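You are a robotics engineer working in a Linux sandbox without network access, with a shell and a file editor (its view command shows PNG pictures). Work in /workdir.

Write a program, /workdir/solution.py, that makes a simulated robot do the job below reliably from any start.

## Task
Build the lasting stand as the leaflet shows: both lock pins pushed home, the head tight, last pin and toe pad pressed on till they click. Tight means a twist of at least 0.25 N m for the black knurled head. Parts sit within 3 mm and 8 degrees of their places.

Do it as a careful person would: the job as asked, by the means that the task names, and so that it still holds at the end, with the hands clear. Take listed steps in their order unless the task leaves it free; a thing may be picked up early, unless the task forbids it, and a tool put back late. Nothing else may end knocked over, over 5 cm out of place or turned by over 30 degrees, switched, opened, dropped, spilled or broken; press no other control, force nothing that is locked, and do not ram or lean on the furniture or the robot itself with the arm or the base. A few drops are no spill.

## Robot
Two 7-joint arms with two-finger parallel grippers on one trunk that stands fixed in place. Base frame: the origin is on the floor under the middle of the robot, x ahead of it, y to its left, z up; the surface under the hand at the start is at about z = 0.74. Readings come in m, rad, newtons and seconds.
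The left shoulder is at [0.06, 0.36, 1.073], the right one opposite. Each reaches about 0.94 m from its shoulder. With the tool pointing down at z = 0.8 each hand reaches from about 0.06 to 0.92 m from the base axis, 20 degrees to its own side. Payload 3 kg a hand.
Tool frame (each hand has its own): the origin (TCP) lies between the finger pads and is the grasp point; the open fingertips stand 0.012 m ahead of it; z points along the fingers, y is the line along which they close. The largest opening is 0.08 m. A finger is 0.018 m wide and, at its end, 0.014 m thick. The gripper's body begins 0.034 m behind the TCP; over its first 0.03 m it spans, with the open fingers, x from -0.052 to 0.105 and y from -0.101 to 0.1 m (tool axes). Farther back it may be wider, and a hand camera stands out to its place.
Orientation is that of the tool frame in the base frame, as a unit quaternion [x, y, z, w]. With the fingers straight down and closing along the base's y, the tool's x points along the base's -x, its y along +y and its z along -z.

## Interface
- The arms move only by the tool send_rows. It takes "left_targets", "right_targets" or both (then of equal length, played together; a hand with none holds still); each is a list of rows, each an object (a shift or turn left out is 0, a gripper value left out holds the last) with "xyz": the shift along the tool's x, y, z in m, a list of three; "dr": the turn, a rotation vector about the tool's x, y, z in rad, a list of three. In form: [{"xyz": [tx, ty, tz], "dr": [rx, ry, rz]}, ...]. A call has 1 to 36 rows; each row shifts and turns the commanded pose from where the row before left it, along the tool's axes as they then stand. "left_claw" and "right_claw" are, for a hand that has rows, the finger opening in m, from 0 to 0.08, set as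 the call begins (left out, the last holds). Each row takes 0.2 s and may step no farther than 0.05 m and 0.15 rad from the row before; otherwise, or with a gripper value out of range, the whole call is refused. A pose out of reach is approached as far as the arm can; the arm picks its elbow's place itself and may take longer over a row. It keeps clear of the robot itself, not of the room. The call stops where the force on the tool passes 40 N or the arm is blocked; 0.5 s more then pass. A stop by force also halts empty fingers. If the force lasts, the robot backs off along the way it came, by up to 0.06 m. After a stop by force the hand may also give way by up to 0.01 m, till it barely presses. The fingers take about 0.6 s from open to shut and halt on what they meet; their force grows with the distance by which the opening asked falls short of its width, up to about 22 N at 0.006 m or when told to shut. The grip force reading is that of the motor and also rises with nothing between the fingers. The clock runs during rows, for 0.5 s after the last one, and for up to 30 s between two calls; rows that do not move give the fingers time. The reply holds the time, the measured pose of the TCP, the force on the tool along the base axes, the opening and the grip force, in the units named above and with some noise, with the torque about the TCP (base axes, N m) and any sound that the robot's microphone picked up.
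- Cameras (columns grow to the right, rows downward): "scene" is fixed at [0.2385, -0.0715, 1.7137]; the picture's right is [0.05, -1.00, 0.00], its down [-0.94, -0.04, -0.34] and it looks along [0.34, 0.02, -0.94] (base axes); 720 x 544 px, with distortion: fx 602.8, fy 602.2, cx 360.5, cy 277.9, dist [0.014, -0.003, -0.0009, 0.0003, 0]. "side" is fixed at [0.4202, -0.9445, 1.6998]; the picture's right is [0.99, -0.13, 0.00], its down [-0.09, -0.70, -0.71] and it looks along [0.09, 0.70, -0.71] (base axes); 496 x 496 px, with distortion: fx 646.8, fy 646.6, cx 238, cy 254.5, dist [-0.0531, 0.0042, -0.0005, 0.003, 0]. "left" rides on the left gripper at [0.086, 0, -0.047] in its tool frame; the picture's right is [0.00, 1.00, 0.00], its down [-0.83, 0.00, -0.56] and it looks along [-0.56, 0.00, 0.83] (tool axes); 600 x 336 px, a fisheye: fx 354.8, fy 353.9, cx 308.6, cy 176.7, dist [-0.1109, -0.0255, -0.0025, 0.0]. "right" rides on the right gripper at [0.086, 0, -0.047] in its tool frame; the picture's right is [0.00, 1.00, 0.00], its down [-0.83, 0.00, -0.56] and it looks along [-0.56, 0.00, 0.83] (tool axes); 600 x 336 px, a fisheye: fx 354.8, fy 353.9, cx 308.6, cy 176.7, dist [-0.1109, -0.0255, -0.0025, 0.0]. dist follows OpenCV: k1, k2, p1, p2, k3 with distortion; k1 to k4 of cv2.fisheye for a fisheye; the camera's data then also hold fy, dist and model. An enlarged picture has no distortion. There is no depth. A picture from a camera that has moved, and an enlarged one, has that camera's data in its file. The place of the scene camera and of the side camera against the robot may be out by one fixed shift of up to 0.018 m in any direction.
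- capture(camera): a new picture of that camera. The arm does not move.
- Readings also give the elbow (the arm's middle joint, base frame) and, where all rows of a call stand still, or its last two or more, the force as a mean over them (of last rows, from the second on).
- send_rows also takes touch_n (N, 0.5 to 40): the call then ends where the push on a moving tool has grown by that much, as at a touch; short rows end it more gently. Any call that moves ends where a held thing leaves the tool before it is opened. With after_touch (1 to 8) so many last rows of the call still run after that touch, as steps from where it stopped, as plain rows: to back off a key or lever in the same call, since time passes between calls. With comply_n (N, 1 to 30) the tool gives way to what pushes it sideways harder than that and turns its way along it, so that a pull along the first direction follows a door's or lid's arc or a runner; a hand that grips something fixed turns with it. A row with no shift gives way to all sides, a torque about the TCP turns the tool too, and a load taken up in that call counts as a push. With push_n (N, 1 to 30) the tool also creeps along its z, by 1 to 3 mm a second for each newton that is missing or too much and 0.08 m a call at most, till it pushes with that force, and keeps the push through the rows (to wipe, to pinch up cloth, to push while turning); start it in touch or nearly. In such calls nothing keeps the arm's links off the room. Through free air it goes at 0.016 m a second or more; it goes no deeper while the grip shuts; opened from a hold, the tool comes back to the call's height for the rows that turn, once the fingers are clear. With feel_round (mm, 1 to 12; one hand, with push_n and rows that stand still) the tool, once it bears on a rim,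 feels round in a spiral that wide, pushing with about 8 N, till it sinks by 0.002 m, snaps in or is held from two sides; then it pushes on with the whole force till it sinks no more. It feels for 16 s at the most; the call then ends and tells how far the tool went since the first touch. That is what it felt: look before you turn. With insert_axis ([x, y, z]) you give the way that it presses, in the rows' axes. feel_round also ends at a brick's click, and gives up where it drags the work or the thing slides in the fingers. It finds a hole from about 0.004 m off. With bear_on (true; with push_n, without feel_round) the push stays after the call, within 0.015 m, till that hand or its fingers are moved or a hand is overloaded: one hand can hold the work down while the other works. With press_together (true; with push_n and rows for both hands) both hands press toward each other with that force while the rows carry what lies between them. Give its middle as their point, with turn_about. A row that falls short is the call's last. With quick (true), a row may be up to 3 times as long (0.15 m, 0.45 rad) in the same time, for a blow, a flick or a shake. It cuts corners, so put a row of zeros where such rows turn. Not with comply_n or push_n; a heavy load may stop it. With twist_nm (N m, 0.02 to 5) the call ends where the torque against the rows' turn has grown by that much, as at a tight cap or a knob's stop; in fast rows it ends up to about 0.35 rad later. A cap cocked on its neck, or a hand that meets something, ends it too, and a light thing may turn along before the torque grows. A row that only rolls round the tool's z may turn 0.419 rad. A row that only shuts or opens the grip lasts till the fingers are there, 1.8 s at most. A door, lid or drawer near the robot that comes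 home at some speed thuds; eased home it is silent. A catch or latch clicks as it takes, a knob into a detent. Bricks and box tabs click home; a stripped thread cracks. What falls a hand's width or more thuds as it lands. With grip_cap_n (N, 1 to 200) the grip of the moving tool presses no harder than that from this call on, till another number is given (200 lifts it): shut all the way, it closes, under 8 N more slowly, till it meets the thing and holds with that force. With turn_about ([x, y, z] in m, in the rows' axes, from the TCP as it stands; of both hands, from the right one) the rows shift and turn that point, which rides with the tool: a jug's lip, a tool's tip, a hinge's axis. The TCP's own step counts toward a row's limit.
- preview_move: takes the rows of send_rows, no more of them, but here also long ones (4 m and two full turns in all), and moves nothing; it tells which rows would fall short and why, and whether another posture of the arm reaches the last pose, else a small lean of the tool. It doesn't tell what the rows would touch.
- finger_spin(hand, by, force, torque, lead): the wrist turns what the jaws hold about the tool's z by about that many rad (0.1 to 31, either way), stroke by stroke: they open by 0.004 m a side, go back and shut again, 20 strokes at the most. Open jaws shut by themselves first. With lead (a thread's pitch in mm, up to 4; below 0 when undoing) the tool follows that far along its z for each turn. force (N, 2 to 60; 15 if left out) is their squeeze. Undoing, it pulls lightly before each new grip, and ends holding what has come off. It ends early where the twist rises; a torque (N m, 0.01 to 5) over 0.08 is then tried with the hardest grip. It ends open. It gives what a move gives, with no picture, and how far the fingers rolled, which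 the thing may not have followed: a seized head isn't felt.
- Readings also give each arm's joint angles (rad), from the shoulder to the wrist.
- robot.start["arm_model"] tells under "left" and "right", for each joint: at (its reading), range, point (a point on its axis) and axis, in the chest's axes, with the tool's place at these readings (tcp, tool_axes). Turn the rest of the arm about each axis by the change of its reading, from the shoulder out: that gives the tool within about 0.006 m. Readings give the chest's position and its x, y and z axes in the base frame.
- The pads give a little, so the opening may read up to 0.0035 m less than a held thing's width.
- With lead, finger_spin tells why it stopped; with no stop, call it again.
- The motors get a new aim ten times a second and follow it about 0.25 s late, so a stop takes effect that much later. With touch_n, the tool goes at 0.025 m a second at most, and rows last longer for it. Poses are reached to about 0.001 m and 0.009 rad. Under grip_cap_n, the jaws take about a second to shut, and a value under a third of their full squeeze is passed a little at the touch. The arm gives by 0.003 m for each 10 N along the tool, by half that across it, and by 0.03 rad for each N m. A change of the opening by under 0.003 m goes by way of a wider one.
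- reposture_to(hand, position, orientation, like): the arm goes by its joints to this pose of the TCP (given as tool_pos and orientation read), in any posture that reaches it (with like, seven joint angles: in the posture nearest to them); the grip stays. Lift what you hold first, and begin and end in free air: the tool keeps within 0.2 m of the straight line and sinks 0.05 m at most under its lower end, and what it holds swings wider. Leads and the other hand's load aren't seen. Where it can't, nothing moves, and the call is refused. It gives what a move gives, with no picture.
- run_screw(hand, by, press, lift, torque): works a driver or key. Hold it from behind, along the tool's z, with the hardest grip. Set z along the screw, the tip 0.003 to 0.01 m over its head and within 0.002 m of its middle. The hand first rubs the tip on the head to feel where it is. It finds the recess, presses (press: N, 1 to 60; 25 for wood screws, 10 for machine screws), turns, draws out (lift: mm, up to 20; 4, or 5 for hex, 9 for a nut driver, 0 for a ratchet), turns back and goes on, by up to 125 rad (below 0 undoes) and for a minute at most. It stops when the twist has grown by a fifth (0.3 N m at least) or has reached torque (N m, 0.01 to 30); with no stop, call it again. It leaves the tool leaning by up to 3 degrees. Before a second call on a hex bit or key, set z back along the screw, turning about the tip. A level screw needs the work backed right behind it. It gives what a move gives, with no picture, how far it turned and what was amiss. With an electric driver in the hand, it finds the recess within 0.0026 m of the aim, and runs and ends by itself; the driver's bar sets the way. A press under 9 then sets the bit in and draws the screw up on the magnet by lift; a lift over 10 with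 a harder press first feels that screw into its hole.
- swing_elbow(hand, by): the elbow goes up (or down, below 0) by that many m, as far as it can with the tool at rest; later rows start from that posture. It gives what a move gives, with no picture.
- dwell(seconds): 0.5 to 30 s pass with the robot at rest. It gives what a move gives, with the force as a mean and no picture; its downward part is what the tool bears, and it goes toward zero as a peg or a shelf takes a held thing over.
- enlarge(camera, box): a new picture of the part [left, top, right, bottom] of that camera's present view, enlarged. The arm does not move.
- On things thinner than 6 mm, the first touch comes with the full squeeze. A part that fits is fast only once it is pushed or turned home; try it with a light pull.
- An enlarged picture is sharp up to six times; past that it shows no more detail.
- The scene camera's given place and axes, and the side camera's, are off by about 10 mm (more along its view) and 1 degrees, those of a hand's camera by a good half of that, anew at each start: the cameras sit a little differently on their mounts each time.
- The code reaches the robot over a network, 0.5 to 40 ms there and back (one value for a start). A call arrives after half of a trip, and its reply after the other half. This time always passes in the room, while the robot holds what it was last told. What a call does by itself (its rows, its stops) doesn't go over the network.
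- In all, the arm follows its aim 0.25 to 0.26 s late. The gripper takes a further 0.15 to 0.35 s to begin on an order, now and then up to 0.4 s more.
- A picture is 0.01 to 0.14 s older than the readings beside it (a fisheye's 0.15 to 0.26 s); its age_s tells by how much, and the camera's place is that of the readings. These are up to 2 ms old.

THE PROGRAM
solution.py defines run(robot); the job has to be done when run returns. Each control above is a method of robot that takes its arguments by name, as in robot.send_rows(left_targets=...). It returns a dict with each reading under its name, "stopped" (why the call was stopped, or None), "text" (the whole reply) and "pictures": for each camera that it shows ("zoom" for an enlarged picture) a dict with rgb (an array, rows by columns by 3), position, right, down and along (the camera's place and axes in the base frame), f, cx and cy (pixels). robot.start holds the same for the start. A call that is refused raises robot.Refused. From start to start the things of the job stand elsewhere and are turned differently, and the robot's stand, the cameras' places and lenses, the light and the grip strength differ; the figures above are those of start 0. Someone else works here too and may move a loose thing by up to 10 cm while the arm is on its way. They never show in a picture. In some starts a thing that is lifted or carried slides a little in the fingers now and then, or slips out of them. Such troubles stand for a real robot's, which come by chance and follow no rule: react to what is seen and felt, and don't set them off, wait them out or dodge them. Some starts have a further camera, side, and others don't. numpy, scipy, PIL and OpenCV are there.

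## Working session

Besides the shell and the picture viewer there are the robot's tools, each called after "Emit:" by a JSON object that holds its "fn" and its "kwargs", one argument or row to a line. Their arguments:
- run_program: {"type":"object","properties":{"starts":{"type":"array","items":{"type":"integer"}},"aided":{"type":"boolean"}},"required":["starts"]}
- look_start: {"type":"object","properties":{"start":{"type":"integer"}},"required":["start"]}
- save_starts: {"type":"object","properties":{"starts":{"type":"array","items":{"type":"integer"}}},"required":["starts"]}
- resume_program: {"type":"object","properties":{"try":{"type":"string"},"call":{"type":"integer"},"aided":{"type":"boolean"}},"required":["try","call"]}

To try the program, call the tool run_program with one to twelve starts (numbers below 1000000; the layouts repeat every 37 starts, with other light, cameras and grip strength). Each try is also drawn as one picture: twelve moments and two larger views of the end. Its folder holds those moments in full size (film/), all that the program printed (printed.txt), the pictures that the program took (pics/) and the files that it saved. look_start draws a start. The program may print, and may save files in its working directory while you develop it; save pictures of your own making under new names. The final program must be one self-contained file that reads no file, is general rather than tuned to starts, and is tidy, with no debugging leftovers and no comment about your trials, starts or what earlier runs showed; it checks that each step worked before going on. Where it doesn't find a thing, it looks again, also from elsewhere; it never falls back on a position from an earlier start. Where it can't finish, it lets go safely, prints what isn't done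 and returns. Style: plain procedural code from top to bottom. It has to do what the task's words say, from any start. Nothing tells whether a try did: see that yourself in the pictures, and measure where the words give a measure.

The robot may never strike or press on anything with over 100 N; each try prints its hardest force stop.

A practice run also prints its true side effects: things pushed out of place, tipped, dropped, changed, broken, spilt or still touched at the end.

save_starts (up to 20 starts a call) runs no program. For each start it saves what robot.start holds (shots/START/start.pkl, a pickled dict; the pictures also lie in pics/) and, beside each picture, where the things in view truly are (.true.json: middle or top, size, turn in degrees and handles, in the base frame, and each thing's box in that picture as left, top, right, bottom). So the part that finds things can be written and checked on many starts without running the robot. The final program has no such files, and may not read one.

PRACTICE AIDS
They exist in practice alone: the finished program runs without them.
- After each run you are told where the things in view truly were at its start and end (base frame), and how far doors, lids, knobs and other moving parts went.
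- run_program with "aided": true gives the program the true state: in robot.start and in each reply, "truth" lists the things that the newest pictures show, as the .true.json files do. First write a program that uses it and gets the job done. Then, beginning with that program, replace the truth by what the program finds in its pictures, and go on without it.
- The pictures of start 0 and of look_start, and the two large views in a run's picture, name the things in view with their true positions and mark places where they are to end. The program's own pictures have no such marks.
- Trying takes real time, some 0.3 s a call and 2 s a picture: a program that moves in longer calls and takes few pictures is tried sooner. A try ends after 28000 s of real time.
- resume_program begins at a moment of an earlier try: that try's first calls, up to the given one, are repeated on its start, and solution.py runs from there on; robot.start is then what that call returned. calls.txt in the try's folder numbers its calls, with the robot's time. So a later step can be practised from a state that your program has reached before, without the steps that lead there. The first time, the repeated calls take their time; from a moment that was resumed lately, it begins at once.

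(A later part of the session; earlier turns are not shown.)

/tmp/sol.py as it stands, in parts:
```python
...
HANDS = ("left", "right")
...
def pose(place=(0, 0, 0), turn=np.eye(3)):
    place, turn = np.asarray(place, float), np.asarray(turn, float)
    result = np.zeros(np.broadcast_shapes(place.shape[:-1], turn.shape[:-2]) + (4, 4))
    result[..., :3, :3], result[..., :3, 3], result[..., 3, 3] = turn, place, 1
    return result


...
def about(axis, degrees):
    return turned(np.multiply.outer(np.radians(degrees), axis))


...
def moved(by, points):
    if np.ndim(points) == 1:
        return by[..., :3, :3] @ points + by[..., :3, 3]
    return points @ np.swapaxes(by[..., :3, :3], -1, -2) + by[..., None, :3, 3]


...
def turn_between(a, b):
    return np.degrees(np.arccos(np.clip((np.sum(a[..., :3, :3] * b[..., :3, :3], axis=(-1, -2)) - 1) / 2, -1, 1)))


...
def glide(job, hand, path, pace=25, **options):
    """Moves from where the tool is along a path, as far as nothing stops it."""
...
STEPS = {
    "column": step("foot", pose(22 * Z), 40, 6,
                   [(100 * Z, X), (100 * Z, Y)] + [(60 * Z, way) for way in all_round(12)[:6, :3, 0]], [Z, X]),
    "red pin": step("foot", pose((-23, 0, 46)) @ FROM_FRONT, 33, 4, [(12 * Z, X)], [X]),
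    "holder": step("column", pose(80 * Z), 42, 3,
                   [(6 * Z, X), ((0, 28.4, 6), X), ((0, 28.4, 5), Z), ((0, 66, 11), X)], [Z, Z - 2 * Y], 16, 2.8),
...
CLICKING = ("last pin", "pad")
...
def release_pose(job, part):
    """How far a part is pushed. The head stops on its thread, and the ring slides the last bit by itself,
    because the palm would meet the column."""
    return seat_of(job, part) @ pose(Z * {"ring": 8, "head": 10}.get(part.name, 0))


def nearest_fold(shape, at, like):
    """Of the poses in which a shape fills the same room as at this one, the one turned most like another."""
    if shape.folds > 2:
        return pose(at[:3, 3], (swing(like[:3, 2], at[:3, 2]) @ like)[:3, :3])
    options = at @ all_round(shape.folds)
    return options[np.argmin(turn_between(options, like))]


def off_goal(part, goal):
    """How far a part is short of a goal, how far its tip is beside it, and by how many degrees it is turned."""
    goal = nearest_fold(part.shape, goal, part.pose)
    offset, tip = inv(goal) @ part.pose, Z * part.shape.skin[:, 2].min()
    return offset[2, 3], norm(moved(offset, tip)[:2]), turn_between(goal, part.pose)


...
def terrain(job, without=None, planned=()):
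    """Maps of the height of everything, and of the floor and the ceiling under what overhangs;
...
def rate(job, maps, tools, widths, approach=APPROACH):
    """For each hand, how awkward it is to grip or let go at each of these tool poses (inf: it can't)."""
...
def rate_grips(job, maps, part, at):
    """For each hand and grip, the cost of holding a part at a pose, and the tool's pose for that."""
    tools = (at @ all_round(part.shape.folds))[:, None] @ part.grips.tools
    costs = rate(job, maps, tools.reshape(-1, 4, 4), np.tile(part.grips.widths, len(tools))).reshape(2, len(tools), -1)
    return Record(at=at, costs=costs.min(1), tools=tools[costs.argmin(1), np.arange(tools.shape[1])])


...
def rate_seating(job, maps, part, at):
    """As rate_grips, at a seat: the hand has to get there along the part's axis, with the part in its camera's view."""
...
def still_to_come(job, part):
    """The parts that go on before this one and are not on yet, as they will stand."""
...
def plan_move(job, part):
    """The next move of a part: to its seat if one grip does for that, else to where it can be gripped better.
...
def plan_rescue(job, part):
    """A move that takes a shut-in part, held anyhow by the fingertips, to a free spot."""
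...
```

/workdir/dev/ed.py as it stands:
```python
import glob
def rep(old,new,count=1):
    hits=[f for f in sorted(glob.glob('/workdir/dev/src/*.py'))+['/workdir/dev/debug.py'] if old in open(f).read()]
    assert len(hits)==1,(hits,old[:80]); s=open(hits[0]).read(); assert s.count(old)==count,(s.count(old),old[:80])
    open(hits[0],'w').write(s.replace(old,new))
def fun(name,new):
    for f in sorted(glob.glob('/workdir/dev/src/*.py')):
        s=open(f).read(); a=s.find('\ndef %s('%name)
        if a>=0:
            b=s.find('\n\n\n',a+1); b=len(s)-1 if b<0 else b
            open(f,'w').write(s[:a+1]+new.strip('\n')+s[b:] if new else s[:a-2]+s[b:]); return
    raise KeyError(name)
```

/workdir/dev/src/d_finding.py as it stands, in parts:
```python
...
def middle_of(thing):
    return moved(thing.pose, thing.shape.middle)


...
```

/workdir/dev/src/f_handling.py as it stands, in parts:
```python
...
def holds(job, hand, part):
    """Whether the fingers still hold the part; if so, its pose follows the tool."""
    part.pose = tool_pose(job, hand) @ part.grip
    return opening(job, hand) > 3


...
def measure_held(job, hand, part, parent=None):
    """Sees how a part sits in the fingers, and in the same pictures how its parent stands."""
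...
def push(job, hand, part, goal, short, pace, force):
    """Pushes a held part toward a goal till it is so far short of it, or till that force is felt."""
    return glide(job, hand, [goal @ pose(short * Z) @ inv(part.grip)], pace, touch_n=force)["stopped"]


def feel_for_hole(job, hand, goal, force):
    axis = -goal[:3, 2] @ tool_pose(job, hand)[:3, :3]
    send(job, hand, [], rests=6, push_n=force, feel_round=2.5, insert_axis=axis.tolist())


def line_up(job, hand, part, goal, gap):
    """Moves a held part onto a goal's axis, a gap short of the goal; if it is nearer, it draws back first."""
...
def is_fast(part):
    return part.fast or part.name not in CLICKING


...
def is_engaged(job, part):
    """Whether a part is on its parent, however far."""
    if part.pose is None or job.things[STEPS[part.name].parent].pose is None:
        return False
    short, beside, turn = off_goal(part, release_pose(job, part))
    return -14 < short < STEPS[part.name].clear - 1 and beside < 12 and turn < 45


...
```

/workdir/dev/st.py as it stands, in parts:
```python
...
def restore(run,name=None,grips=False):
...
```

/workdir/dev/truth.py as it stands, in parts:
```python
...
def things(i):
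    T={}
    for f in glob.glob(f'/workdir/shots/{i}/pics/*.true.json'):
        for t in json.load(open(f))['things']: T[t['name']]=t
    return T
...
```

```bash
cd /workdir/dev && export OMP_NUM_THREADS=1 OPENBLAS_NUM_THREADS=1; ls ../runs/032_start122/st_*; cat st.py t8.py; grep -n "pad" ../runs/032_start122/log.txt | cut -c1-150 | head; cat debug.py | head -120
```

```text
../runs/032_start122/st_0048.pkl
../runs/032_start122/st_0159.pkl
../runs/032_start122/st_0200.pkl
../runs/032_start122/st_0256.pkl
../runs/032_start122/st_0274.pkl
../runs/032_start122/st_0332.pkl
../runs/032_start122/st_0375.pkl
../runs/032_start122/st_0418.pkl
../runs/032_start122/st_0461.pkl
../runs/032_start122/st_0688.pkl
../runs/032_start122/st_0742.pkl
../runs/032_start122/st_0788.pkl
../runs/032_start122/st_0841.pkl
from t1 import *
def restore(run,name=None,grips=False):
    d='/workdir/runs/'+run; start=pickle.load(open(d+'/start.pkl','rb')); job=mkjob(dict(start=start)); job.overviews=[]
    for t in job.things.values(): t.seated=t.fast=False
    if name:
        s=pickle.load(open(d+'/'+name,'rb')); ov=None
        if isinstance(s,tuple): s,ov=s
        for n,v in s['things'].items(): t=job.things[n]; t.pose,t.seated,t.fast=v
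        for k,p in s['mounts'].items(): job.mounts[k].pose=p
        job.reading.update(s['reading']); job.ov=ov
    for n in grips or (): job.things[n].grips=list_grips(job,job.things[n])
    return job
from t3 import *
R={**pickle.load(open('poses0.pkl','rb')),**pickle.load(open('poses1.pkl','rb'))}; G={}
def desc(job,m,t):
    tl=lambda T:angle_between(T[:3,2],-Z)*np.sign(T[2,0]+1e-6)
    return '%s w%.0f %.0f>%.0f'%(m.hand[0],m.width,tl(m.pick),tl(m.place))
def chain(job,t):
    o=[]
    for k in range(5):
        t.pose=levelled(t.shape,t.pose); m=plan_move(job,t)
        if m is None: o.append('NONE'); break
        o.append(desc(job,m,t)); t.pose=m.place@inv(m.pick)@t.pose
        if m.seating: break
    t.pose=seat_of(job,t); t.seated=True; return t.name[:4]+' '+' + '.join(o).replace(', ',',')
def scene(f):
    d,job=setup(f); views_of(job,d,'foot')
    for (i,n),p in R.items():
        if i==d['id'] and n!='foot': job.things[n].pose=p
    r=job.things['ring']
    if r.pose[2,2]<0: r.pose=r.pose@pose(12*Z)@about(X,180)
    for n in STEPS:
        t=job.things[n]; t0=time.time()
        if n not in G: G[n]=list_grips(job,t); print(n,len(G[n].widths),'%.1f'%(time.time()-t0),end='; ')
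        t.grips=G[n]; t.seated=False; t.pose=levelled(t.shape,t.pose)
    return d,job
def early(job):
    o=''
    for n in list(STEPS)[1:]:
        t=job.things[n]; m=plan_move(job,t)
        if m: o+='EARLY %s %s '%(n,desc(job,m,t)); t.pose=m.place@inv(m.pick)@t.pose
    return o
if __name__=='__main__':
  for f in SETS[int(sys.argv[1])::2]:
    d,job=scene(f); t0=time.time()
    print(d['id'],d['S'][:2].round(),early(job),' | '.join(chain(job,job.things[n]) for n in STEPS),'%.0f'%(time.time()-t0),flush=True)
15:   48 locate pad [  98 -117    9] z[ 0. -0.  1.] 0.84
140:  841 locate pad [  98 -117    9] z[0. 0. 1.] 0.82
141:  841 NO PLAN pad
142:  841 NO PLAN pad


# ================================================================ debug
import pickle, time, sys, os
np.set_printoptions(precision=1, suppress=True, linewidth=200)
_L=open('log.txt','w'); _J=[None]; _t0=time.time(); _N=[0]; _LV=[None]
def _log(*a):
    j=_J[0]; _L.write('%5d '%(j.reading['time_s'] if j else 0)+' '.join(('%.2f'%x if isinstance(x,float) else str(x)) for x in a)+'\n'); _L.flush()
def _wrap(name,after,before=None):
    f=globals()[name]
    def g(*a,**k):
        if before: before(*a,**k)
        r=f(*a,**k); after(r,*a,**k); return r
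    globals()[name]=g
def _rel(job,t): return 'none' if t.pose is None else '%s z%s'%((middle_of(t)-job.things['board'].pose[:3,3]).round().astype(int),t.pose[2,:3])
def _draw(job,views,things,tag):
    ims=[]
    for v in views:
        k=480/max(v.rgb.shape); im=np.zeros((480,480,3),np.uint8); a=cv2.resize(v.rgb,None,fx=k,fy=k,interpolation=cv2.INTER_CUBIC)[:480,:480]; im[:a.shape[0],:a.shape[1]]=a
        for t in things:
            if t is None or t.pose is None: continue
            p,_,m,u,l=match_edges(v,t,visible_edges(job,v,t))
            for q,e in zip(to_pixels(v,moved(inv(eye_of(v)),p)),u): cv2.circle(im,tuple(np.round(((q+.5)*k-.5)*16).astype(int).tolist()),6,(0,255,0) if e<max(.6,v.grain) else (255,0,255),-1,cv2.LINE_AA,4)
        ims.append(im)
    if ims: cv2.imwrite('v_%04d_%s.jpg'%(job.reading['time_s'],tag.replace(' ','')),np.hstack(ims)[...,::-1],[1,85])
def _state(job): return dict(things={n:(t.pose,t.seated,t.fast) for n,t in job.things.items()},mounts={k:m.pose for k,m in job.mounts.items()},reading={k:v for k,v in job.reading.items() if k.startswith(HANDS+('time',))})
def _cmd(r,job,control,**k):
    h=k.get('hand') or ('left' if 'left_targets' in k else 'right'); heard=[l for l in r['text'].split('\n') if 'heard' in l]
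    if 'feel_round' in k: heard+=[l[:150] for l in r['text'].split('\n') if 'feel' in l or 'felt' in l]
    if r['stopped'] or heard or control!='send_rows' or 'feel_round' in k: _log('    ',control[:6],h[0],k.get('touch_n',''),str(r['stopped'])[:(28 if 'touch_n' in k else 150)],*heard,'F',np.array(r[h+'_wrist_force']),'op %.1f'%opening(job,h),r.get('fingers rolled',''))
_wrap('command',_cmd)
_wrap('prepare',lambda r,*a:_J.__setitem__(0,r))
_wrap('look',lambda r,*a:_LV.__setitem__(0,r))
_wrap('calibrate',lambda r,job:_log('calibrate',r,job.things['foot'].pose[:3,3],job.things['board'].pose[:3,3]))
_wrap('find_fixture',lambda r,job,c,t,*a:_log('fixture',t.name,r,t.pose[:2,3]))
_wrap('inspect_place',lambda r,job,v,t,p:(r[0]<.6) and (_log('   inspect',t.name,r[0],(p-job.things['board'].pose[:3,3]).round()),_N.__setitem__(0,_N[0]+1),_draw(job,v,[t],'insp%d'%_N[0]+t.name)))
def _loc(r,job,t,*a):
    _log('locate',t.name,_rel(job,t),share_shown(job,_LV[0],t) if r else '')
    if job.overviews and job.reading['time_s']>90 or not r:
        for v in job.overviews: v.png=cv2.imencode('.png',v.rgb)[1]
        pickle.dump((_state(job),[{k:x for k,x in vars(v).items() if k in('camera','carrier','pose','png','f','centre','point','grain')} for v in job.overviews]),open('ov_%04d_%s.pkl'%(job.reading['time_s'],t.name.replace(' ','')),'wb')); _draw(job,_LV[0],[t],'found'+t.name)
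_wrap('locate',_loc)
def _plan(m,job,t):
    tl=lambda T:angle_between(T[:3,2],-Z)*np.sign(T[2,0]+1e-6)
    if m: _log('PLAN',t.name,m.hand,'seat' if m.seating else 'DOWN',(inv(t.pose)@m.pick)[:3,3],'w%.0f %.0f>%.0f'%(m.width,tl(m.pick),tl(m.place)),m.claws-m.width)
    elif not still_to_come(job,t)[1]: _log('NO PLAN',t.name)
_wrap('plan_rescue',_plan)
_wrap('plan_move',_plan,lambda job,t:pickle.dump(_state(job),open('st_%04d.pkl'%job.reading['time_s'],'wb')))
def _trav(r,job,h,goal,*a,**k):
    d=(joints_now(job,h)-solve_arm(job.arms[h],goal[None])[0])[0]
    if not r or abs(d).max()>.6 and goal[2,3]<1040: _log('   travel',r,h,(tool_pose(job,h)-goal)[:3,3],'joints',joints_now(job,h)[0],'dev',d)
_wrap('travel',_trav)
_wrap('pick_up',lambda r,job,t,m:(_log('  pick',r,share_shown(job,_LV[0],t),'op',opening(job,m.hand),'gf',job.reading[m.hand+'_grip_force']),r or _draw(job,_LV[0],[t],'pick'+t.name)))
_G=[None]
def _meas(r,job,h,t,p=None):
    if opening(job,h)<=3: return _log('  LOST',t.name)
    e=twist_of(t.grip@inv(_G[0])); _log('  held' if r else '  HELD?','sh',share_shown(job,_LV[0],t),share_shown(job,_LV[0],p) if p else '','slid',e[:3],np.degrees(e[3:]),'off',np.array(off_goal(t,release_pose(job,t))) if p else '','F',np.array(job.reading[h+'_wrist_force'])); _draw(job,_LV[0],[t,p],t.name)
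_wrap('measure_held',_meas,lambda job,h,t,p=None:_G.__setitem__(0,t.grip))
def _truth(job,tag):
    if 'truth' in job.robot.start:
        T=job.robot.capture(camera='scene').get('truth'); pickle.dump(T,open('truth_%04d_%s.pkl'%(job.reading['time_s'],tag.replace(' ','')),'wb'))
_wrap('fit_part',lambda r,job,t:_truth(job,t.name))
_wrap('slide_home',lambda r,job,h,t:r or _log('  SLIDE FAILED',t.name))
_wrap('press_in',lambda r,job,t,m:_log('  PRESS',r))
_wrap('put_aside',lambda r,job,h,t:_log('  PUT ASIDE',t.name))
_wrap('is_home',lambda r,job,t:is_engaged(job,t) and (_log('HOME' if r else 'NOT HOME',t.name,np.array(off_goal(t,seat_of(job,t))),share_shown(job,_LV[0],t),t.fast,'real %.0f'%(time.time()-_t0)),_draw(job,_LV[0],[t,job.things[STEPS[t.name].parent]],'home'+t.name)))
_run=run
RESUME=None
def run(robot):
    try: _go(robot)
    except Exception as e:
        import traceback; t='CRASH %r '%e+' < '.join('%s:%d'%(f.name,f.lineno) for f in traceback.extract_tb(e.__traceback__)[::-1] if f.name!='g'); _log(t); print(t)
def _go(robot):
    if not RESUME:
        pickle.dump(dict(robot.start),open('start.pkl','wb')); return _run(robot)
    now=dict(robot.start); robot.start.update(pickle.load(open(os.path.dirname(RESUME)+'/start.pkl','rb'))); job=prepare(robot); job.reading.update(now); s=pickle.load(open(RESUME,'rb'))
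    for n,v in s['things'].items(): t=job.things[n]; t.pose,t.seated,t.fast=v
    for k,p in s['mounts'].items(): job.mounts[k].pose=p
    build(job)
```

```bash
cd /workdir/dev && export OMP_NUM_THREADS=1 OPENBLAS_NUM_THREADS=1; cat > /tmp/a.py <<'E'
import sys; sys.path.insert(0,'/workdir/dev')
from st import *
for s in ('st_0048.pkl','st_0841.pkl'):
    job=restore('032_start122',s,['pad']); part=job.things['pad']
    future,planned=still_to_come(job,part); maps=terrain(job,part,planned)
    st=rate_grips(job,maps,part,part.pose); seat=rate_seating(job,maps,part,release_pose(future,part))
    w=part.grips.weakness
    print(s,np.isfinite(st.costs).sum(1),np.isfinite(seat.costs).sum(1),(st.costs+w).min(),(seat.costs+w).min(),(st.costs+seat.costs+w).min())
    print(release_pose(future,part).round(2), part.pose.round(2))
E
python3 /tmp/a.py; cat why.py
```

```text
st_0048.pkl [0 0] [ 877 1033] inf 1.804451681935489 inf
[[ -0.    -1.     0.   725.57]
 [  1.    -0.    -0.   -34.79]
 [  0.     0.     1.   970.98]
 [  0.     0.     0.     1.  ]] [[ -0.97   0.23   0.   823.44]
 [ -0.23  -0.97  -0.    -1.37]
 [  0.    -0.     1.   754.1 ]
 [  0.     0.     0.     1.  ]]
st_0841.pkl [0 0] [ 874 1033] inf 1.8631213398204929 inf
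[[  0.02  -1.    -0.   722.31]
 [  1.     0.02  -0.01 -40.3 ]
 [  0.01  -0.     1.   969.02]
 [  0.     0.     0.     1.  ]] [[ -0.97   0.23   0.01 823.43]
 [ -0.23  -0.97   0.    -1.58]
 [  0.01   0.     1.   754.39]
 [  0.     0.     0.     1.  ]]
from st import *
def why(job,maps,tools,widths):
    tilt, slant = angle_between(tools[:, :3, 2], -Z), np.abs(tools[:, 2, 1])
    fit = np.flatnonzero((tilt < 63) & (slant < 0.45)); o=[len(tools),len(fit)]
    for spare in (0, 7):
        fit = fit[finger_room(job, maps, tools[fit], widths[fit] + spare)]; o.append(len(fit))
    for points, margin in ((PALM, 4), (job.body.skin[job.body.skin[:, 2] < -42], 8)):
        fit = fit[clearance(maps[margin], moved(tools[fit], points), True) > 4]; o.append(len(fit))
    return o+[np.isfinite(rate(job,maps,tools,widths)).sum(1).tolist()]
def explain(job,n):
    t=job.things[n]; maps=terrain(job,t); g=t.grips
    st,se=(rate_grips(job,maps,t,at) for at in (t.pose,release_pose(job,t))); sc=seating_cost(t)
    print(n,t.pose[:3,3]-job.things['board'].pose[:3,3],t.pose[:3,1],t.pose[:3,2],'ideal',(se.costs+sc+g.weakness).min())
    for w in np.unique((g.widths/6).round()):
        k=(g.widths/6).round()==w
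        tot=(st.costs+se.costs+sc+g.weakness)[:,k]; h,i=np.unravel_index(np.argmin(tot),tot.shape); i=np.flatnonzero(k)[i]
        print('  w',w*6,why(job,maps,t.pose@g.tools[k],g.widths[k]),why(job,maps,release_pose(job,t)@g.tools[k],g.widths[k]),'best %.1f'%tot.min(),h,g.tools[i][:3,3].round(),g.tools[i][:3,2].round(2),'st %.1f se %.1f lev %.1f weak %.1f'%(st.costs[h,i],se.costs[h,i],sc[i],g.weakness[i]))
if __name__=='__main__':
    job=restore(sys.argv[1],sys.argv[2],[sys.argv[3]]); explain(job,sys.argv[3])
```

```bash
cd /workdir/dev && export OMP_NUM_THREADS=1 OPENBLAS_NUM_THREADS=1; python3 why.py 032_start122 st_0048.pkl pad; cat > /tmp/a.py <<'E'
import sys; sys.path.insert(0,'/workdir/dev')
from st import *
import glob,os
for s in sorted(glob.glob('/workdir/runs/032_start122/st_*')):
    s=os.path.basename(s)
    job=restore('032_start122',s,['pad']); part=job.things['pad']
    if s=='st_0048.pkl':
        for n,t in job.things.items(): print(n,(middle_of(t)-job.things['board'].pose[:3,3]).round(),t.pose[:3,0].round(2))
    maps=terrain(job,part); st=rate_grips(job,maps,part,part.pose)
    print(s,np.isfinite(st.costs).sum(1),bool(plan_move(job,part)),bool(plan_rescue(job,part)))
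E
python3 /tmp/a.py
```

```text
pad [  98.13 -116.67   -0.02] [ 0.23 -0.97 -0.  ] [ 0. -0.  1.] ideal 1.8507978630818158
  w 30.0 [1487, 518, 230, 230, 230, 92, [0, 0]] [1487, 518, 518, 518, 518, 518, [138, 285]] best inf 0 [ 0. -5. 27.] [ 0.  0. -1.] st inf se inf lev 0.3 weak 4.7
  w 54.0 [1502, 515, 262, 262, 47, 0, [0, 0]] [1502, 515, 515, 515, 515, 442, [0, 306]] best inf 0 [ 5.  0. 27.] [ 0.  0. -1.] st inf se inf lev 0.8 weak 7.1
board [-20. -45.   5.] [ 1. -0.  0.]
label [115. -45.  -0.] [ 1. -0.  0.]
tray [ 181. -570.   -7.] [ 1. -0. -0.]
leaflet [278.  38. 120.] [ 0.97  0.23 -0.  ]
foot [  0. -44.  31.] [ 1.  0. -0.]
column [ 95. -32.  68.] [ 0.98 -0.21  0.  ]
red pin [-101. -236.   11.] [ 0.   -1.    0.03]
holder [-57. 223.  11.] [-0.23  0.97 -0.  ]
ring [ -1. 327.   1.] [-1.   -0.01 -0.  ]
arm [-170.   78.   21.] [1.   0.01 0.01]
head [ 115. -323.   17.] [ 0.42 -0.91 -0.  ]
last pin [  64. -346.   38.] [-0.88  0.47  0.  ]
post [  65. -245.   48.] [ 1.   -0.01  0.01]
white pin [-106. -306.   11.] [-0.    0.01  1.  ]
pad [  98. -117.    9.] [-0.97 -0.23  0.  ]
st_0048.pkl [0 0] False True
st_0159.pkl [17 39] True True
st_0200.pkl [17 39] True True
st_0256.pkl [17 39] True True
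st_0274.pkl [17 39] True True
st_0332.pkl [17 39] True True
st_0375.pkl [17 39] True True
st_0418.pkl [0 0] False False
st_0461.pkl [0 0] False False
st_0688.pkl [0 0] False False
st_0742.pkl [0 0] False False
st_0788.pkl [0 0] False False
st_0841.pkl [0 0] False False
```

```bash
cd /workdir/dev && cp -r src src_032 && cat > /tmp/e.py <<'E'
import sys; sys.path.insert(0,'/workdir/dev')
from ed import *
fun('feel_for_hole','''def tap_round(job, hand, part, goal, force, heading):
    """Where a push has stalled on an edge, pushes gently from spots round about till the part gets past it."""
    stalled = off_goal(part, goal)[0]
    for k in range(1, 13):
        spot = goal @ pose(moved(about(Z, heading + 137.5 * k), 0.4 * np.sqrt(k) * X))
        lifted = [pose(2 * goal[:3, 2]) @ part.pose, spot @ pose((stalled + 2) * Z)]
        glide(job, hand, lifted @ inv(part.grip), 2, rests=1, touch_n=8)
        push(job, hand, part, spot, stalled - 5, 0.6, force)
        if not holds(job, hand, part) or off_goal(part, goal)[0] < stalled - 3:
            break
''')
fun('slide_home','''def can_follow(job, move, tool):
    """Whether there is room for the hand to make up for how far a part has turned in the fingers."""
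    if turn_between(tool, move.place) < 10:
        return True
    costs = rate(job, terrain(job, move.part), tool[None], np.array([move.width]))
    return costs[HANDS.index(move.hand), 0] < np.inf


def slide_home(job, hand, part, move):
    """Lines a held part up with its parent and pushes it on, looking again after each move. The white pin is only
    pushed lightly, as far as it goes freely, since a hard push at the toe would turn the whole stand."""
    step, lightly = STEPS[part.name], part.name == "white pin"
    pushes, corrections, touching = 0, 0, False
    while measure_held(job, hand, part, job.things[step.parent]):
        goal = nearest_fold(part.shape, release_pose(job, part), part.pose)
        short, beside, turn = off_goal(part, goal)
        entered, force = short < step.depth - 2 and beside < 12, step.force * (1 if lightly else 1 + pushes / 8)
        if touching and entered and short < (9 if lightly else step.slack + 0.3) and is_fast(part):
            return True
        if turn > 30 or pushes == 8 or corrections == 6 or not can_follow(job, move, goal @ inv(part.grip)):
            return False
        if entered:
            gap = short if turn > 4 and short > 4 and not corrections else None
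        elif beside > 3 or turn > 8:
            gap = max(short + 2, step.depth + 3) if is_engaged(job, part) else step.clear + 4
        elif touching:
            gap = step.depth + 3 if pushes % 2 == 0 else None
        else:
            astray = beside > 0.8 + 0.2 * corrections or turn > 1.5 + 0.5 * corrections
            gap = step.depth + 3 if astray or short > step.depth + 7 else None
        if gap is not None:
            line_up(job, hand, part, goal, gap)
            corrections, touching = corrections + 1, False
            continue
        clicks = job.clicks
        if part.name in CLICKING and entered:
            part.fast |= bool(push(job, hand, part, goal, -12, 0.6, 18 + pushes)) and short < step.slack
        elif touching and pushes % 2 and (short > 4 or not entered):
            tap_round(job, hand, part, goal, force, 50 * pushes)
        elif short < 6 or not push(job, hand, part, goal, 3, min(1.5, force / 2), force):
            push(job, hand, part, goal, {"ring": 0, "white pin": -1.5}.get(part.name, -8), 0.6, force)
        part.fast |= part.name in CLICKING and job.clicks > clicks
        pushes, corrections, touching = pushes + 1, 0, True
    return False
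''')
E
python3 /tmp/e.py; for r in 027 029 030 032; do python3 lg.py $r 2>/dev/null | grep -E "^[0-9]+ (column|red pin|ring|head|last pin|post|pad) (left|right) \[" | grep -E "sank|[lr] None\|[0-9]|snap.*None|feel" | cut -c1-300; done; python3 lg.py 032_start144 | tail -6 | cut -c1-400
```

```text
447 head left [0 0 19] w37 -1>1:84 65[20.4 1.6 0.5]|83 67[7.1 0.9 0.3]|l 4 |84 68[5.8 1.3 0.3]|l sank|84 73[0.5 1.8 0.8]|finger l None op 55.6 18.50|finger l None op 55.6 15.71|finger l the force on the tool passed its limit at 40 N (the readings are from after the stop) op 38.0 3.63|finger l TIGHT 
703 last pin right [0 0 36] w10 -0>0:84 83[23.5 0.3 0.9]|83 82[12.1 0.1 0.6]|r 5 |81 82[9.5 0.3 0.5]|r None|81 82[2.8 0.4 1.6]|r 22 None snap|79 82[-0.1 0.1 0.4]|HOME last pin [0 0.1 0.8] 87|R [1.2 1.7 3.4] 81|
134 red pin left [0 -5.3 20.8] w22 -29>-30:81 83[46.5 1.2 1.5]|79 84[35.6 0.6 0.4]|l 4 |74 85[18.4 2 2.1]|l sank|75 87[1.2 2.2 3.9]|R [1 1.1 2.4] 82|
346 head left [0 0 19] w37 2>-0:82 69[20.2 1.7 0.7]|81 75[7.9 0.8 1]|l 4 |81 77[5.4 0.5 0.2]|l sank|82 77[0 2.2 0.3]|finger l None op 57.3 18.68|finger l None op 57.6 15.88|finger l TIGHT op 56.5 4.68|HOME head [-0.3 0.4 0.7] 85|R [1.3 0.2 1.7] 75|
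332 head right [0 0 19] w37 -0>-1:88 68[21.3 5.1 1.5]|88 71[8.3 0.5 0.2]|r 4 |87 74[5.5 0.4 0.1]|r sank|88 78[-0 1.4 0.9]|finger r None op 56.4 17.80|finger r None op 56.3 16.23|finger r TIGHT op 56.5 4.01|HOME head [0.7 0.6 0.4] 87|NOT R [1.8 1.6 3.3] 82|
398 head right [0 0 19] w37 1>-1:86 59[20.4 2 0.7]|86 63[8.8 2.2 0.2]|84 65[7.7 0.9 0.2]|r 4 |86 65[5.4 0.6 0.2]|r sank|85 69[-0.2 1 1]|finger r None op 57.9 18.33|finger r None op 57.9 15.88|finger r TIGHT op 57.5 5.58|HOME head [0.9 1.5 1.1] 85|R [1.1 1.6 3.2] 82|
139 column left [-2.3 0 108.7] w18 -15>-15:89 89[56.4 0.9 0.4]|87 89[43.5 1 0.3]|87 90[43.7 0.2 0.2]|l 6 |88 90[39.2 1.1 0.4]|l None|85 90[0.7 0.6 0.4]|HOME column [0.4 0.5 0.6] 86|
256 red pin right [0 -7.4 17.2] w22 -35>-35:66 79[48.6 1.5 1.5]|76 78[36.2 1.3 0.2]|76 78[36.2 0.3 0.5]|r 4 |76 78[31.4 0.7 0.4]|r sank|77 77[0.2 1.9 3.2]|R [1 1.3 2.3] 84|
545 head left [0 0 19] w37 -0>1:81 69[21.2 1.7 0.7]|80 67[7.7 0.3 0.3]|l 4 |79 69[5.8 0.6 0.2]|l None|79 74[0.3 2 1]|finger l None op 56.6 17.98|finger l None op 55.6 15.71|finger l the force on the tool passed its limit at 40 N (the readings are from after the stop) op 36.9 00|finger l TIGHT op 56.
1134 pad right [0 5.2 16.4] w30 -14>-35:83 83[23.3 5.3 1.1]|81 89[11.5 0.7 2.1]|81 88[10.8 0.6 0.7]|r 5 |81 88[8 0.9 0.7]|r None|80 88[8.1 1.9 1.2]|79 89[10.1 2.4 1.4]|80 88[11.1 1 0.3]|r 7 |79 90[8 0.8 0.8]|r None|79 89[7.8 2.5 1.9]|80 89[7.9 1.8 1.7]|83 85[10.1 4 2.3]|79 87[11.1 0.5 0.4]|r 9 snap|
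157 red pin left [0 -10.4 18] w22 -30>-30:83 84[45.2 1.8 1]|76 83[35.8 2.1 2.2]|77 84[35.7 0.5 0.4]|l 4 |76 84[33.2 0.4 0.2]|l sank|79 85[0.6 1.1 0.9]|R [1 1.2 2.2] 86|
461 head left [0 0 19] w37 0>1:85 65[19.4 1.5 0.6]|85 64[8.9 1.3 0.1]|84 67[9 0.2 0.1]|l 4 |84 72[5.6 0.3 0.1]|l None|83 74[-0.1 1.5 0.4]|finger l None op 56.8 17.98|finger l None op 55.5 15.71|finger l TIGHT op 56.4 5.01|HOME head [0.7 0.7 0.5] 85|R [1.4 0.8 2] 83|
431 head left [-0 0 19] w37 0>0:86 73[20.6 2.3 0.8]|85 67[8.6 1.3 0.2]|85 71[8.5 1 0.2]|l 4 |85 73[4.9 0.7 0.4]|l sank|85 79[-0.9 2.2 1.3]|finger l None op 57.3 17.10|finger l None op 57.8 15.71|finger l None op 56.0 12.57|finger l TIGHT op 57.4 7.80|HOME head [0.6 0.5 0.3] 87|R [1.7 1.3 2.9] 83|
377 head left [-0 0 19] w37 -1>1:85 72[18.6 1 1.7]|84 68[9 0.4 0.3]|l 4 |84 72[5.6 0.7 0.4]|l sank|85 74[0.1 1.4 0.5]|finger l None op 55.6 17.98|finger l None op 55.6 15.71|finger l None op 56.8 15.85|finger l None op 56.8 13.44|finger l None op 57.9 12.57|finger l None op 57.4 12.58|NOT HOME head 
1072 post right [0 0 68] w14 0>0:90 49[50 2.2 1.9]|88 56[40.7 1.3 1.4]|86 56[39.7 0.5 0.3]|r 5 |88 54[39.3 2.2 1.5]|r None|87 57[39.2 2.7 2.8]|88 55[39.2 0.5 0.8]|r 7 |86 78[35.9 8 2.9]|89 89[40.1 2 0.9]|87 89[38.6 0.6 0.2]|r 8 |84 88[0.2 1.8 1]|HOME post [0.1 0.6 0.4] 82|R [1.2 1.6 3.4] 82|
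342 head right [0 0 19] w37 -1>-0:87 67[20 1.8 0.4]|87 69[8.1 1 0.4]|r 4 |86 72[5.6 0.7 0.1]|r sank|85 75[0.1 2.5 1.3]|finger r None op 55.6 19.02|finger r None op 55.6 15.71|finger r None op 55.6 15.71|finger r None op 57.4 12.57|finger r None op 57.4 12.57|finger r None op 57.6 15.71|NOT HOME head
422 head right [0 0 19] w37 -0>-0:85 52[20.5 0.3 0.3]|84 68[7.8 0.6 0.6]|r 4 |83 67[5.7 0.6 0.3]|r sank|84 67[-0.2 0.4 0.6]|finger r None op 57.6 16.75|finger r None op 57.6 15.53|finger r TIGHT op 57.7 10.84|HOME head [1.2 0.7 0.3] 88|R [1.3 1.3 2.7] 82|
192 red pin left [0 10.4 18] w22 -30>-30:82 83[46.8 1.6 0.3]|79 83[35.9 1.7 1.7]|80 83[36.1 0.4 0.4]|l 4 |79 84[32.2 0.4 0.4]|l sank|80 85[0.4 1 0.4]|R [0.9 1.1 2.4] 85|
401 head left [0 0 19] w37 0>1:82 73[19.1 2.4 0.3]|83 65[8.2 0.5 0.6]|l 4 |85 71[5.5 1.2 0.6]|l sank|79 75[-0.5 1.9 1.3]|finger l None op 56.8 18.15|finger l None op 55.5 15.71|finger l TIGHT op 56.0 4.47|HOME head [-0.4 1.2 1] 86|R [1.2 0.6 3] 83|
801 pad right [0 -3.8 17.2] w30 -25>-25:84 87[21.8 2.3 1.2]|83 88[11.4 1.2 0.6]|84 88[11.2 1.2 0.3]|r 5 |83 88[7.3 0.6 0.8]|r sank snap|83 86[0.5 0.9 0.5]|HOME pad [0.5 0.1 2.1] 85|R [1.4 1.5 3.2] 83|W [1.2 1.1 3.7] 77|
456 head left [0 0 19] w37 -0>1:83 66[19.5 1.3 0.7]|83 67[8.4 0.7 0.5]|l 4 |84 72[5.5 0.2 0.1]|l sank|84 74[0.3 2.5 1.1]|finger l None op 56.8 18.15|finger l None op 56.7 15.53|finger l TIGHT op 56.4 4.47|HOME head [0.8 0.5 0.5] 84|R [1.3 0.9 2.4] 80|
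817 pad right [-0 -6.5 17] w30 10>10:85 86[22.1 1.9 2.3]|85 83[12.8 3.1 2.4]|84 84[12.1 1.4 1.1]|87 87[9.5 0.6 0.4]|r 5 |86 86[7.1 0.7 0.7]|r sank snap|85 84[0.1 0.3 1.3]|HOME pad [-0.7 0.1 1.8] 79|R [1.4 0.6 2.5] 78|W [1.3 1 3.6] 82|
461 head left [0 0 19] w37 0>1:84 65[21.4 2.7 0.6]|84 64[7.6 1.4 0.6]|83 62[9.8 0.6 0.2]|l 4 |83 68[5.8 0.7 0.3]|l sank|84 71[-0.1 1.3 0.4]|finger l None op 57.4 18.15|finger l None op 57.4 15.71|finger l TIGHT op 57.4 5.48|HOME head [0.8 1.2 0.8] 85|R [1.3 1.3 3] 83|
438 head left [0 -0 19] w37 1>0:85 67[19.5 0.3 1]|83 68[9.2 0.5 0.3]|l 4 |84 73[5.7 0.7 0.3]|l None|85 78[0.1 1.7 1.1]|finger l None op 55.8 19.20|finger l None op 55.8 15.71|finger l None op 55.5 12.57|finger l TIGHT op 57.4 37|HOME head [0.1 0.2 0.2] 84|R [1.5 0.7 2.3] 83|
152 red pin left [0 7.4 17.2] w22 -35>-35:72 85[46.1 0.9 1.6]|78 84[38.6 1.7 1.6]|78 85[35.7 0.7 0.4]|l 4 |77 85[33.2 0.9 0.3]|l sank|79 85[0.6 1.3 0.7]|R [0.8 0.8 1.8] 85|
401 head right [0 -0 19] w37 29>-1:85 60[20.7 2.2 0.3]|86 68[7.4 0.4 0.3]|r 4 |85 69[5.2 0.5 0.3]|r sank|85 69[-0.2 1.9 1.4]|finger r None op 55.5 18.85|finger r None op 55.5 15.53|finger r TIGHT op 56.1 4.14|HOME head [-0.5 0.6 0.9] 82|R [1.2 1.1 2.1] 81|
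141 red pin left [0 -10.4 18] w22 -30>-30:84 87[43.9 0 0.9]|83 85[36.8 0.4 0.3]|l 4 |79 86[17 0.9 0.3]|l None|77 86[0.6 0.9 0.2]|R [0.7 1 2.1] 84|
185 red pin left [0 11.5 22.9] w22 -24>-25:77 81[45.7 4.8 2.8]|81 87[37 1.1 1.3]|80 87[36 0.2 0.1]|l 4 |80 86[33.1 1.1 0.4]|l sank|77 86[2 3.6 2.4]|R [1.4 1.2 2.7] 80|
385 head right [-0 0 19] w37 -1>-0:83 65[20.8 1.8 1.7]|83 71[7.9 0.5 0.3]|r 4 |84 71[5.4 1.4 0.1]|r sank|84 74[-0.2 0.7 0.4]|finger r None op 56.4 19.02|finger r None op 55.8 15.71|finger r TIGHT op 56.3 3.68|HOME head [0.3 0.7 0.8] 85|NOT R [1.8 1.4 3] 81|
144 red pin left [0 -8.8 21.6] w22 -25>-25:81 88[46.2 2.9 0.8]|82 86[36.1 0.3 0.8]|l 4 |82 84[22.8 0.9 0.7]|l None|75 85[0.2 1.7 1]|R [0.8 1.6 2.9] 81|
391 head left [0 0 19] w37 1>0:82 56[15.6 2.5 1]|83 69[8.4 0.5 0.2]|l 4 |83 65[6.1 0.9 0.1]|l sank|82 68[0.2 0.6 0.2]|finger l None op 55.5 18.68|finger l None op 55.5 15.71|finger l TIGHT op 56.5 4.12|HOME head [1 0.9 0.9] 84|R [1.1 1.1 2.5] 82|
923 pad right [0 -0 15] w30 -0>1:85 86[21.3 1.4 1.3]|83 87[10.3 1.9 0.3]|84 87[10.7 0.5 0.6]|r 5 |83 87[7.1 0.5 1.2]|r sank snap|84 87[0.1 0.1 0.3]|HOME pad [-0.3 0.2 0.3] 90|R [1.5 1.5 3.5] 81|W [1.2 1 3.7] 78|
355 head right [0 -0 19] w37 22>0:r SLIP thud|travel False right [-37.8 -155.5 1.7] joints [0 0.1 0.4 2.3 0.2 0.7 1.2] dev [-0.6 -0.3 0.4 0.5 0.1 -0.2 0.1]|inspect head 17 [-37 -155 193]|
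391 head left [0 0 19] w37 1>0:82 56[15.6 2.5 1]|83 69[8.4 0.5 0.2]|l 4 |83 65[6.1 0.9 0.1]|l sank|82 68[0.2 0.6 0.2]|finger l None op 55.5 18.68|finger l None op 55.5 15.71|finger l TIGHT op 56.5 4.12|HOME head [1 0.9 0.9] 84|R [1.1 1.1 2.5] 82|
619 last pin right [0 0 36] w10 -1>1:85 80[8.6 2 5.2]|87 81[11.5 2.2 0.7]|86 82[11.5 0.3 0.2]|r 5 |85 80[5.9 0.1 0.3]|r 19 snap|85 82[-0 0.2 0.2]|HOME last pin [0 0.1 0.5] 88|R [1.2 1.1 2.6] 82|
675 post right [0 -0 68] w14 1>-1:87 89[52 1.3 0.5]|86 89[39 0.3 0.2]|r 5 |79 87[0.2 0.3 1]|HOME post [0.3 0.3 0.2] 85|R [1.2 1.5 3.2] 82|
722 white pin left [7.3 7.3 18] w22 30>31:85 92[37 0.8 0.8]|84 90[25.4 1.1 0.4]|84 91[26.7 0.6 0.3]|l 2.00 |84 90[20.5 0.9 0.4]|84 89[25.8 0 0.3]|l 2.10 |65 92[0.4 0.8 0.6]|W [1.3 1.1 3.8] 75|R [1.2 1.3 2.9] 82|
783 pad left [0 -0 15] w30 -0>-3:87 79[23.2 1.2 1.8]|86 82[10.5 0.4 0.2]|l 5 snap|87 80[-0.2 0.2 0.7]|HOME pad [-0.5 0.4 0.9] 91|R [1.3 1.5 3.3] 82|W [1.3 0.7 3.3] 73|
```

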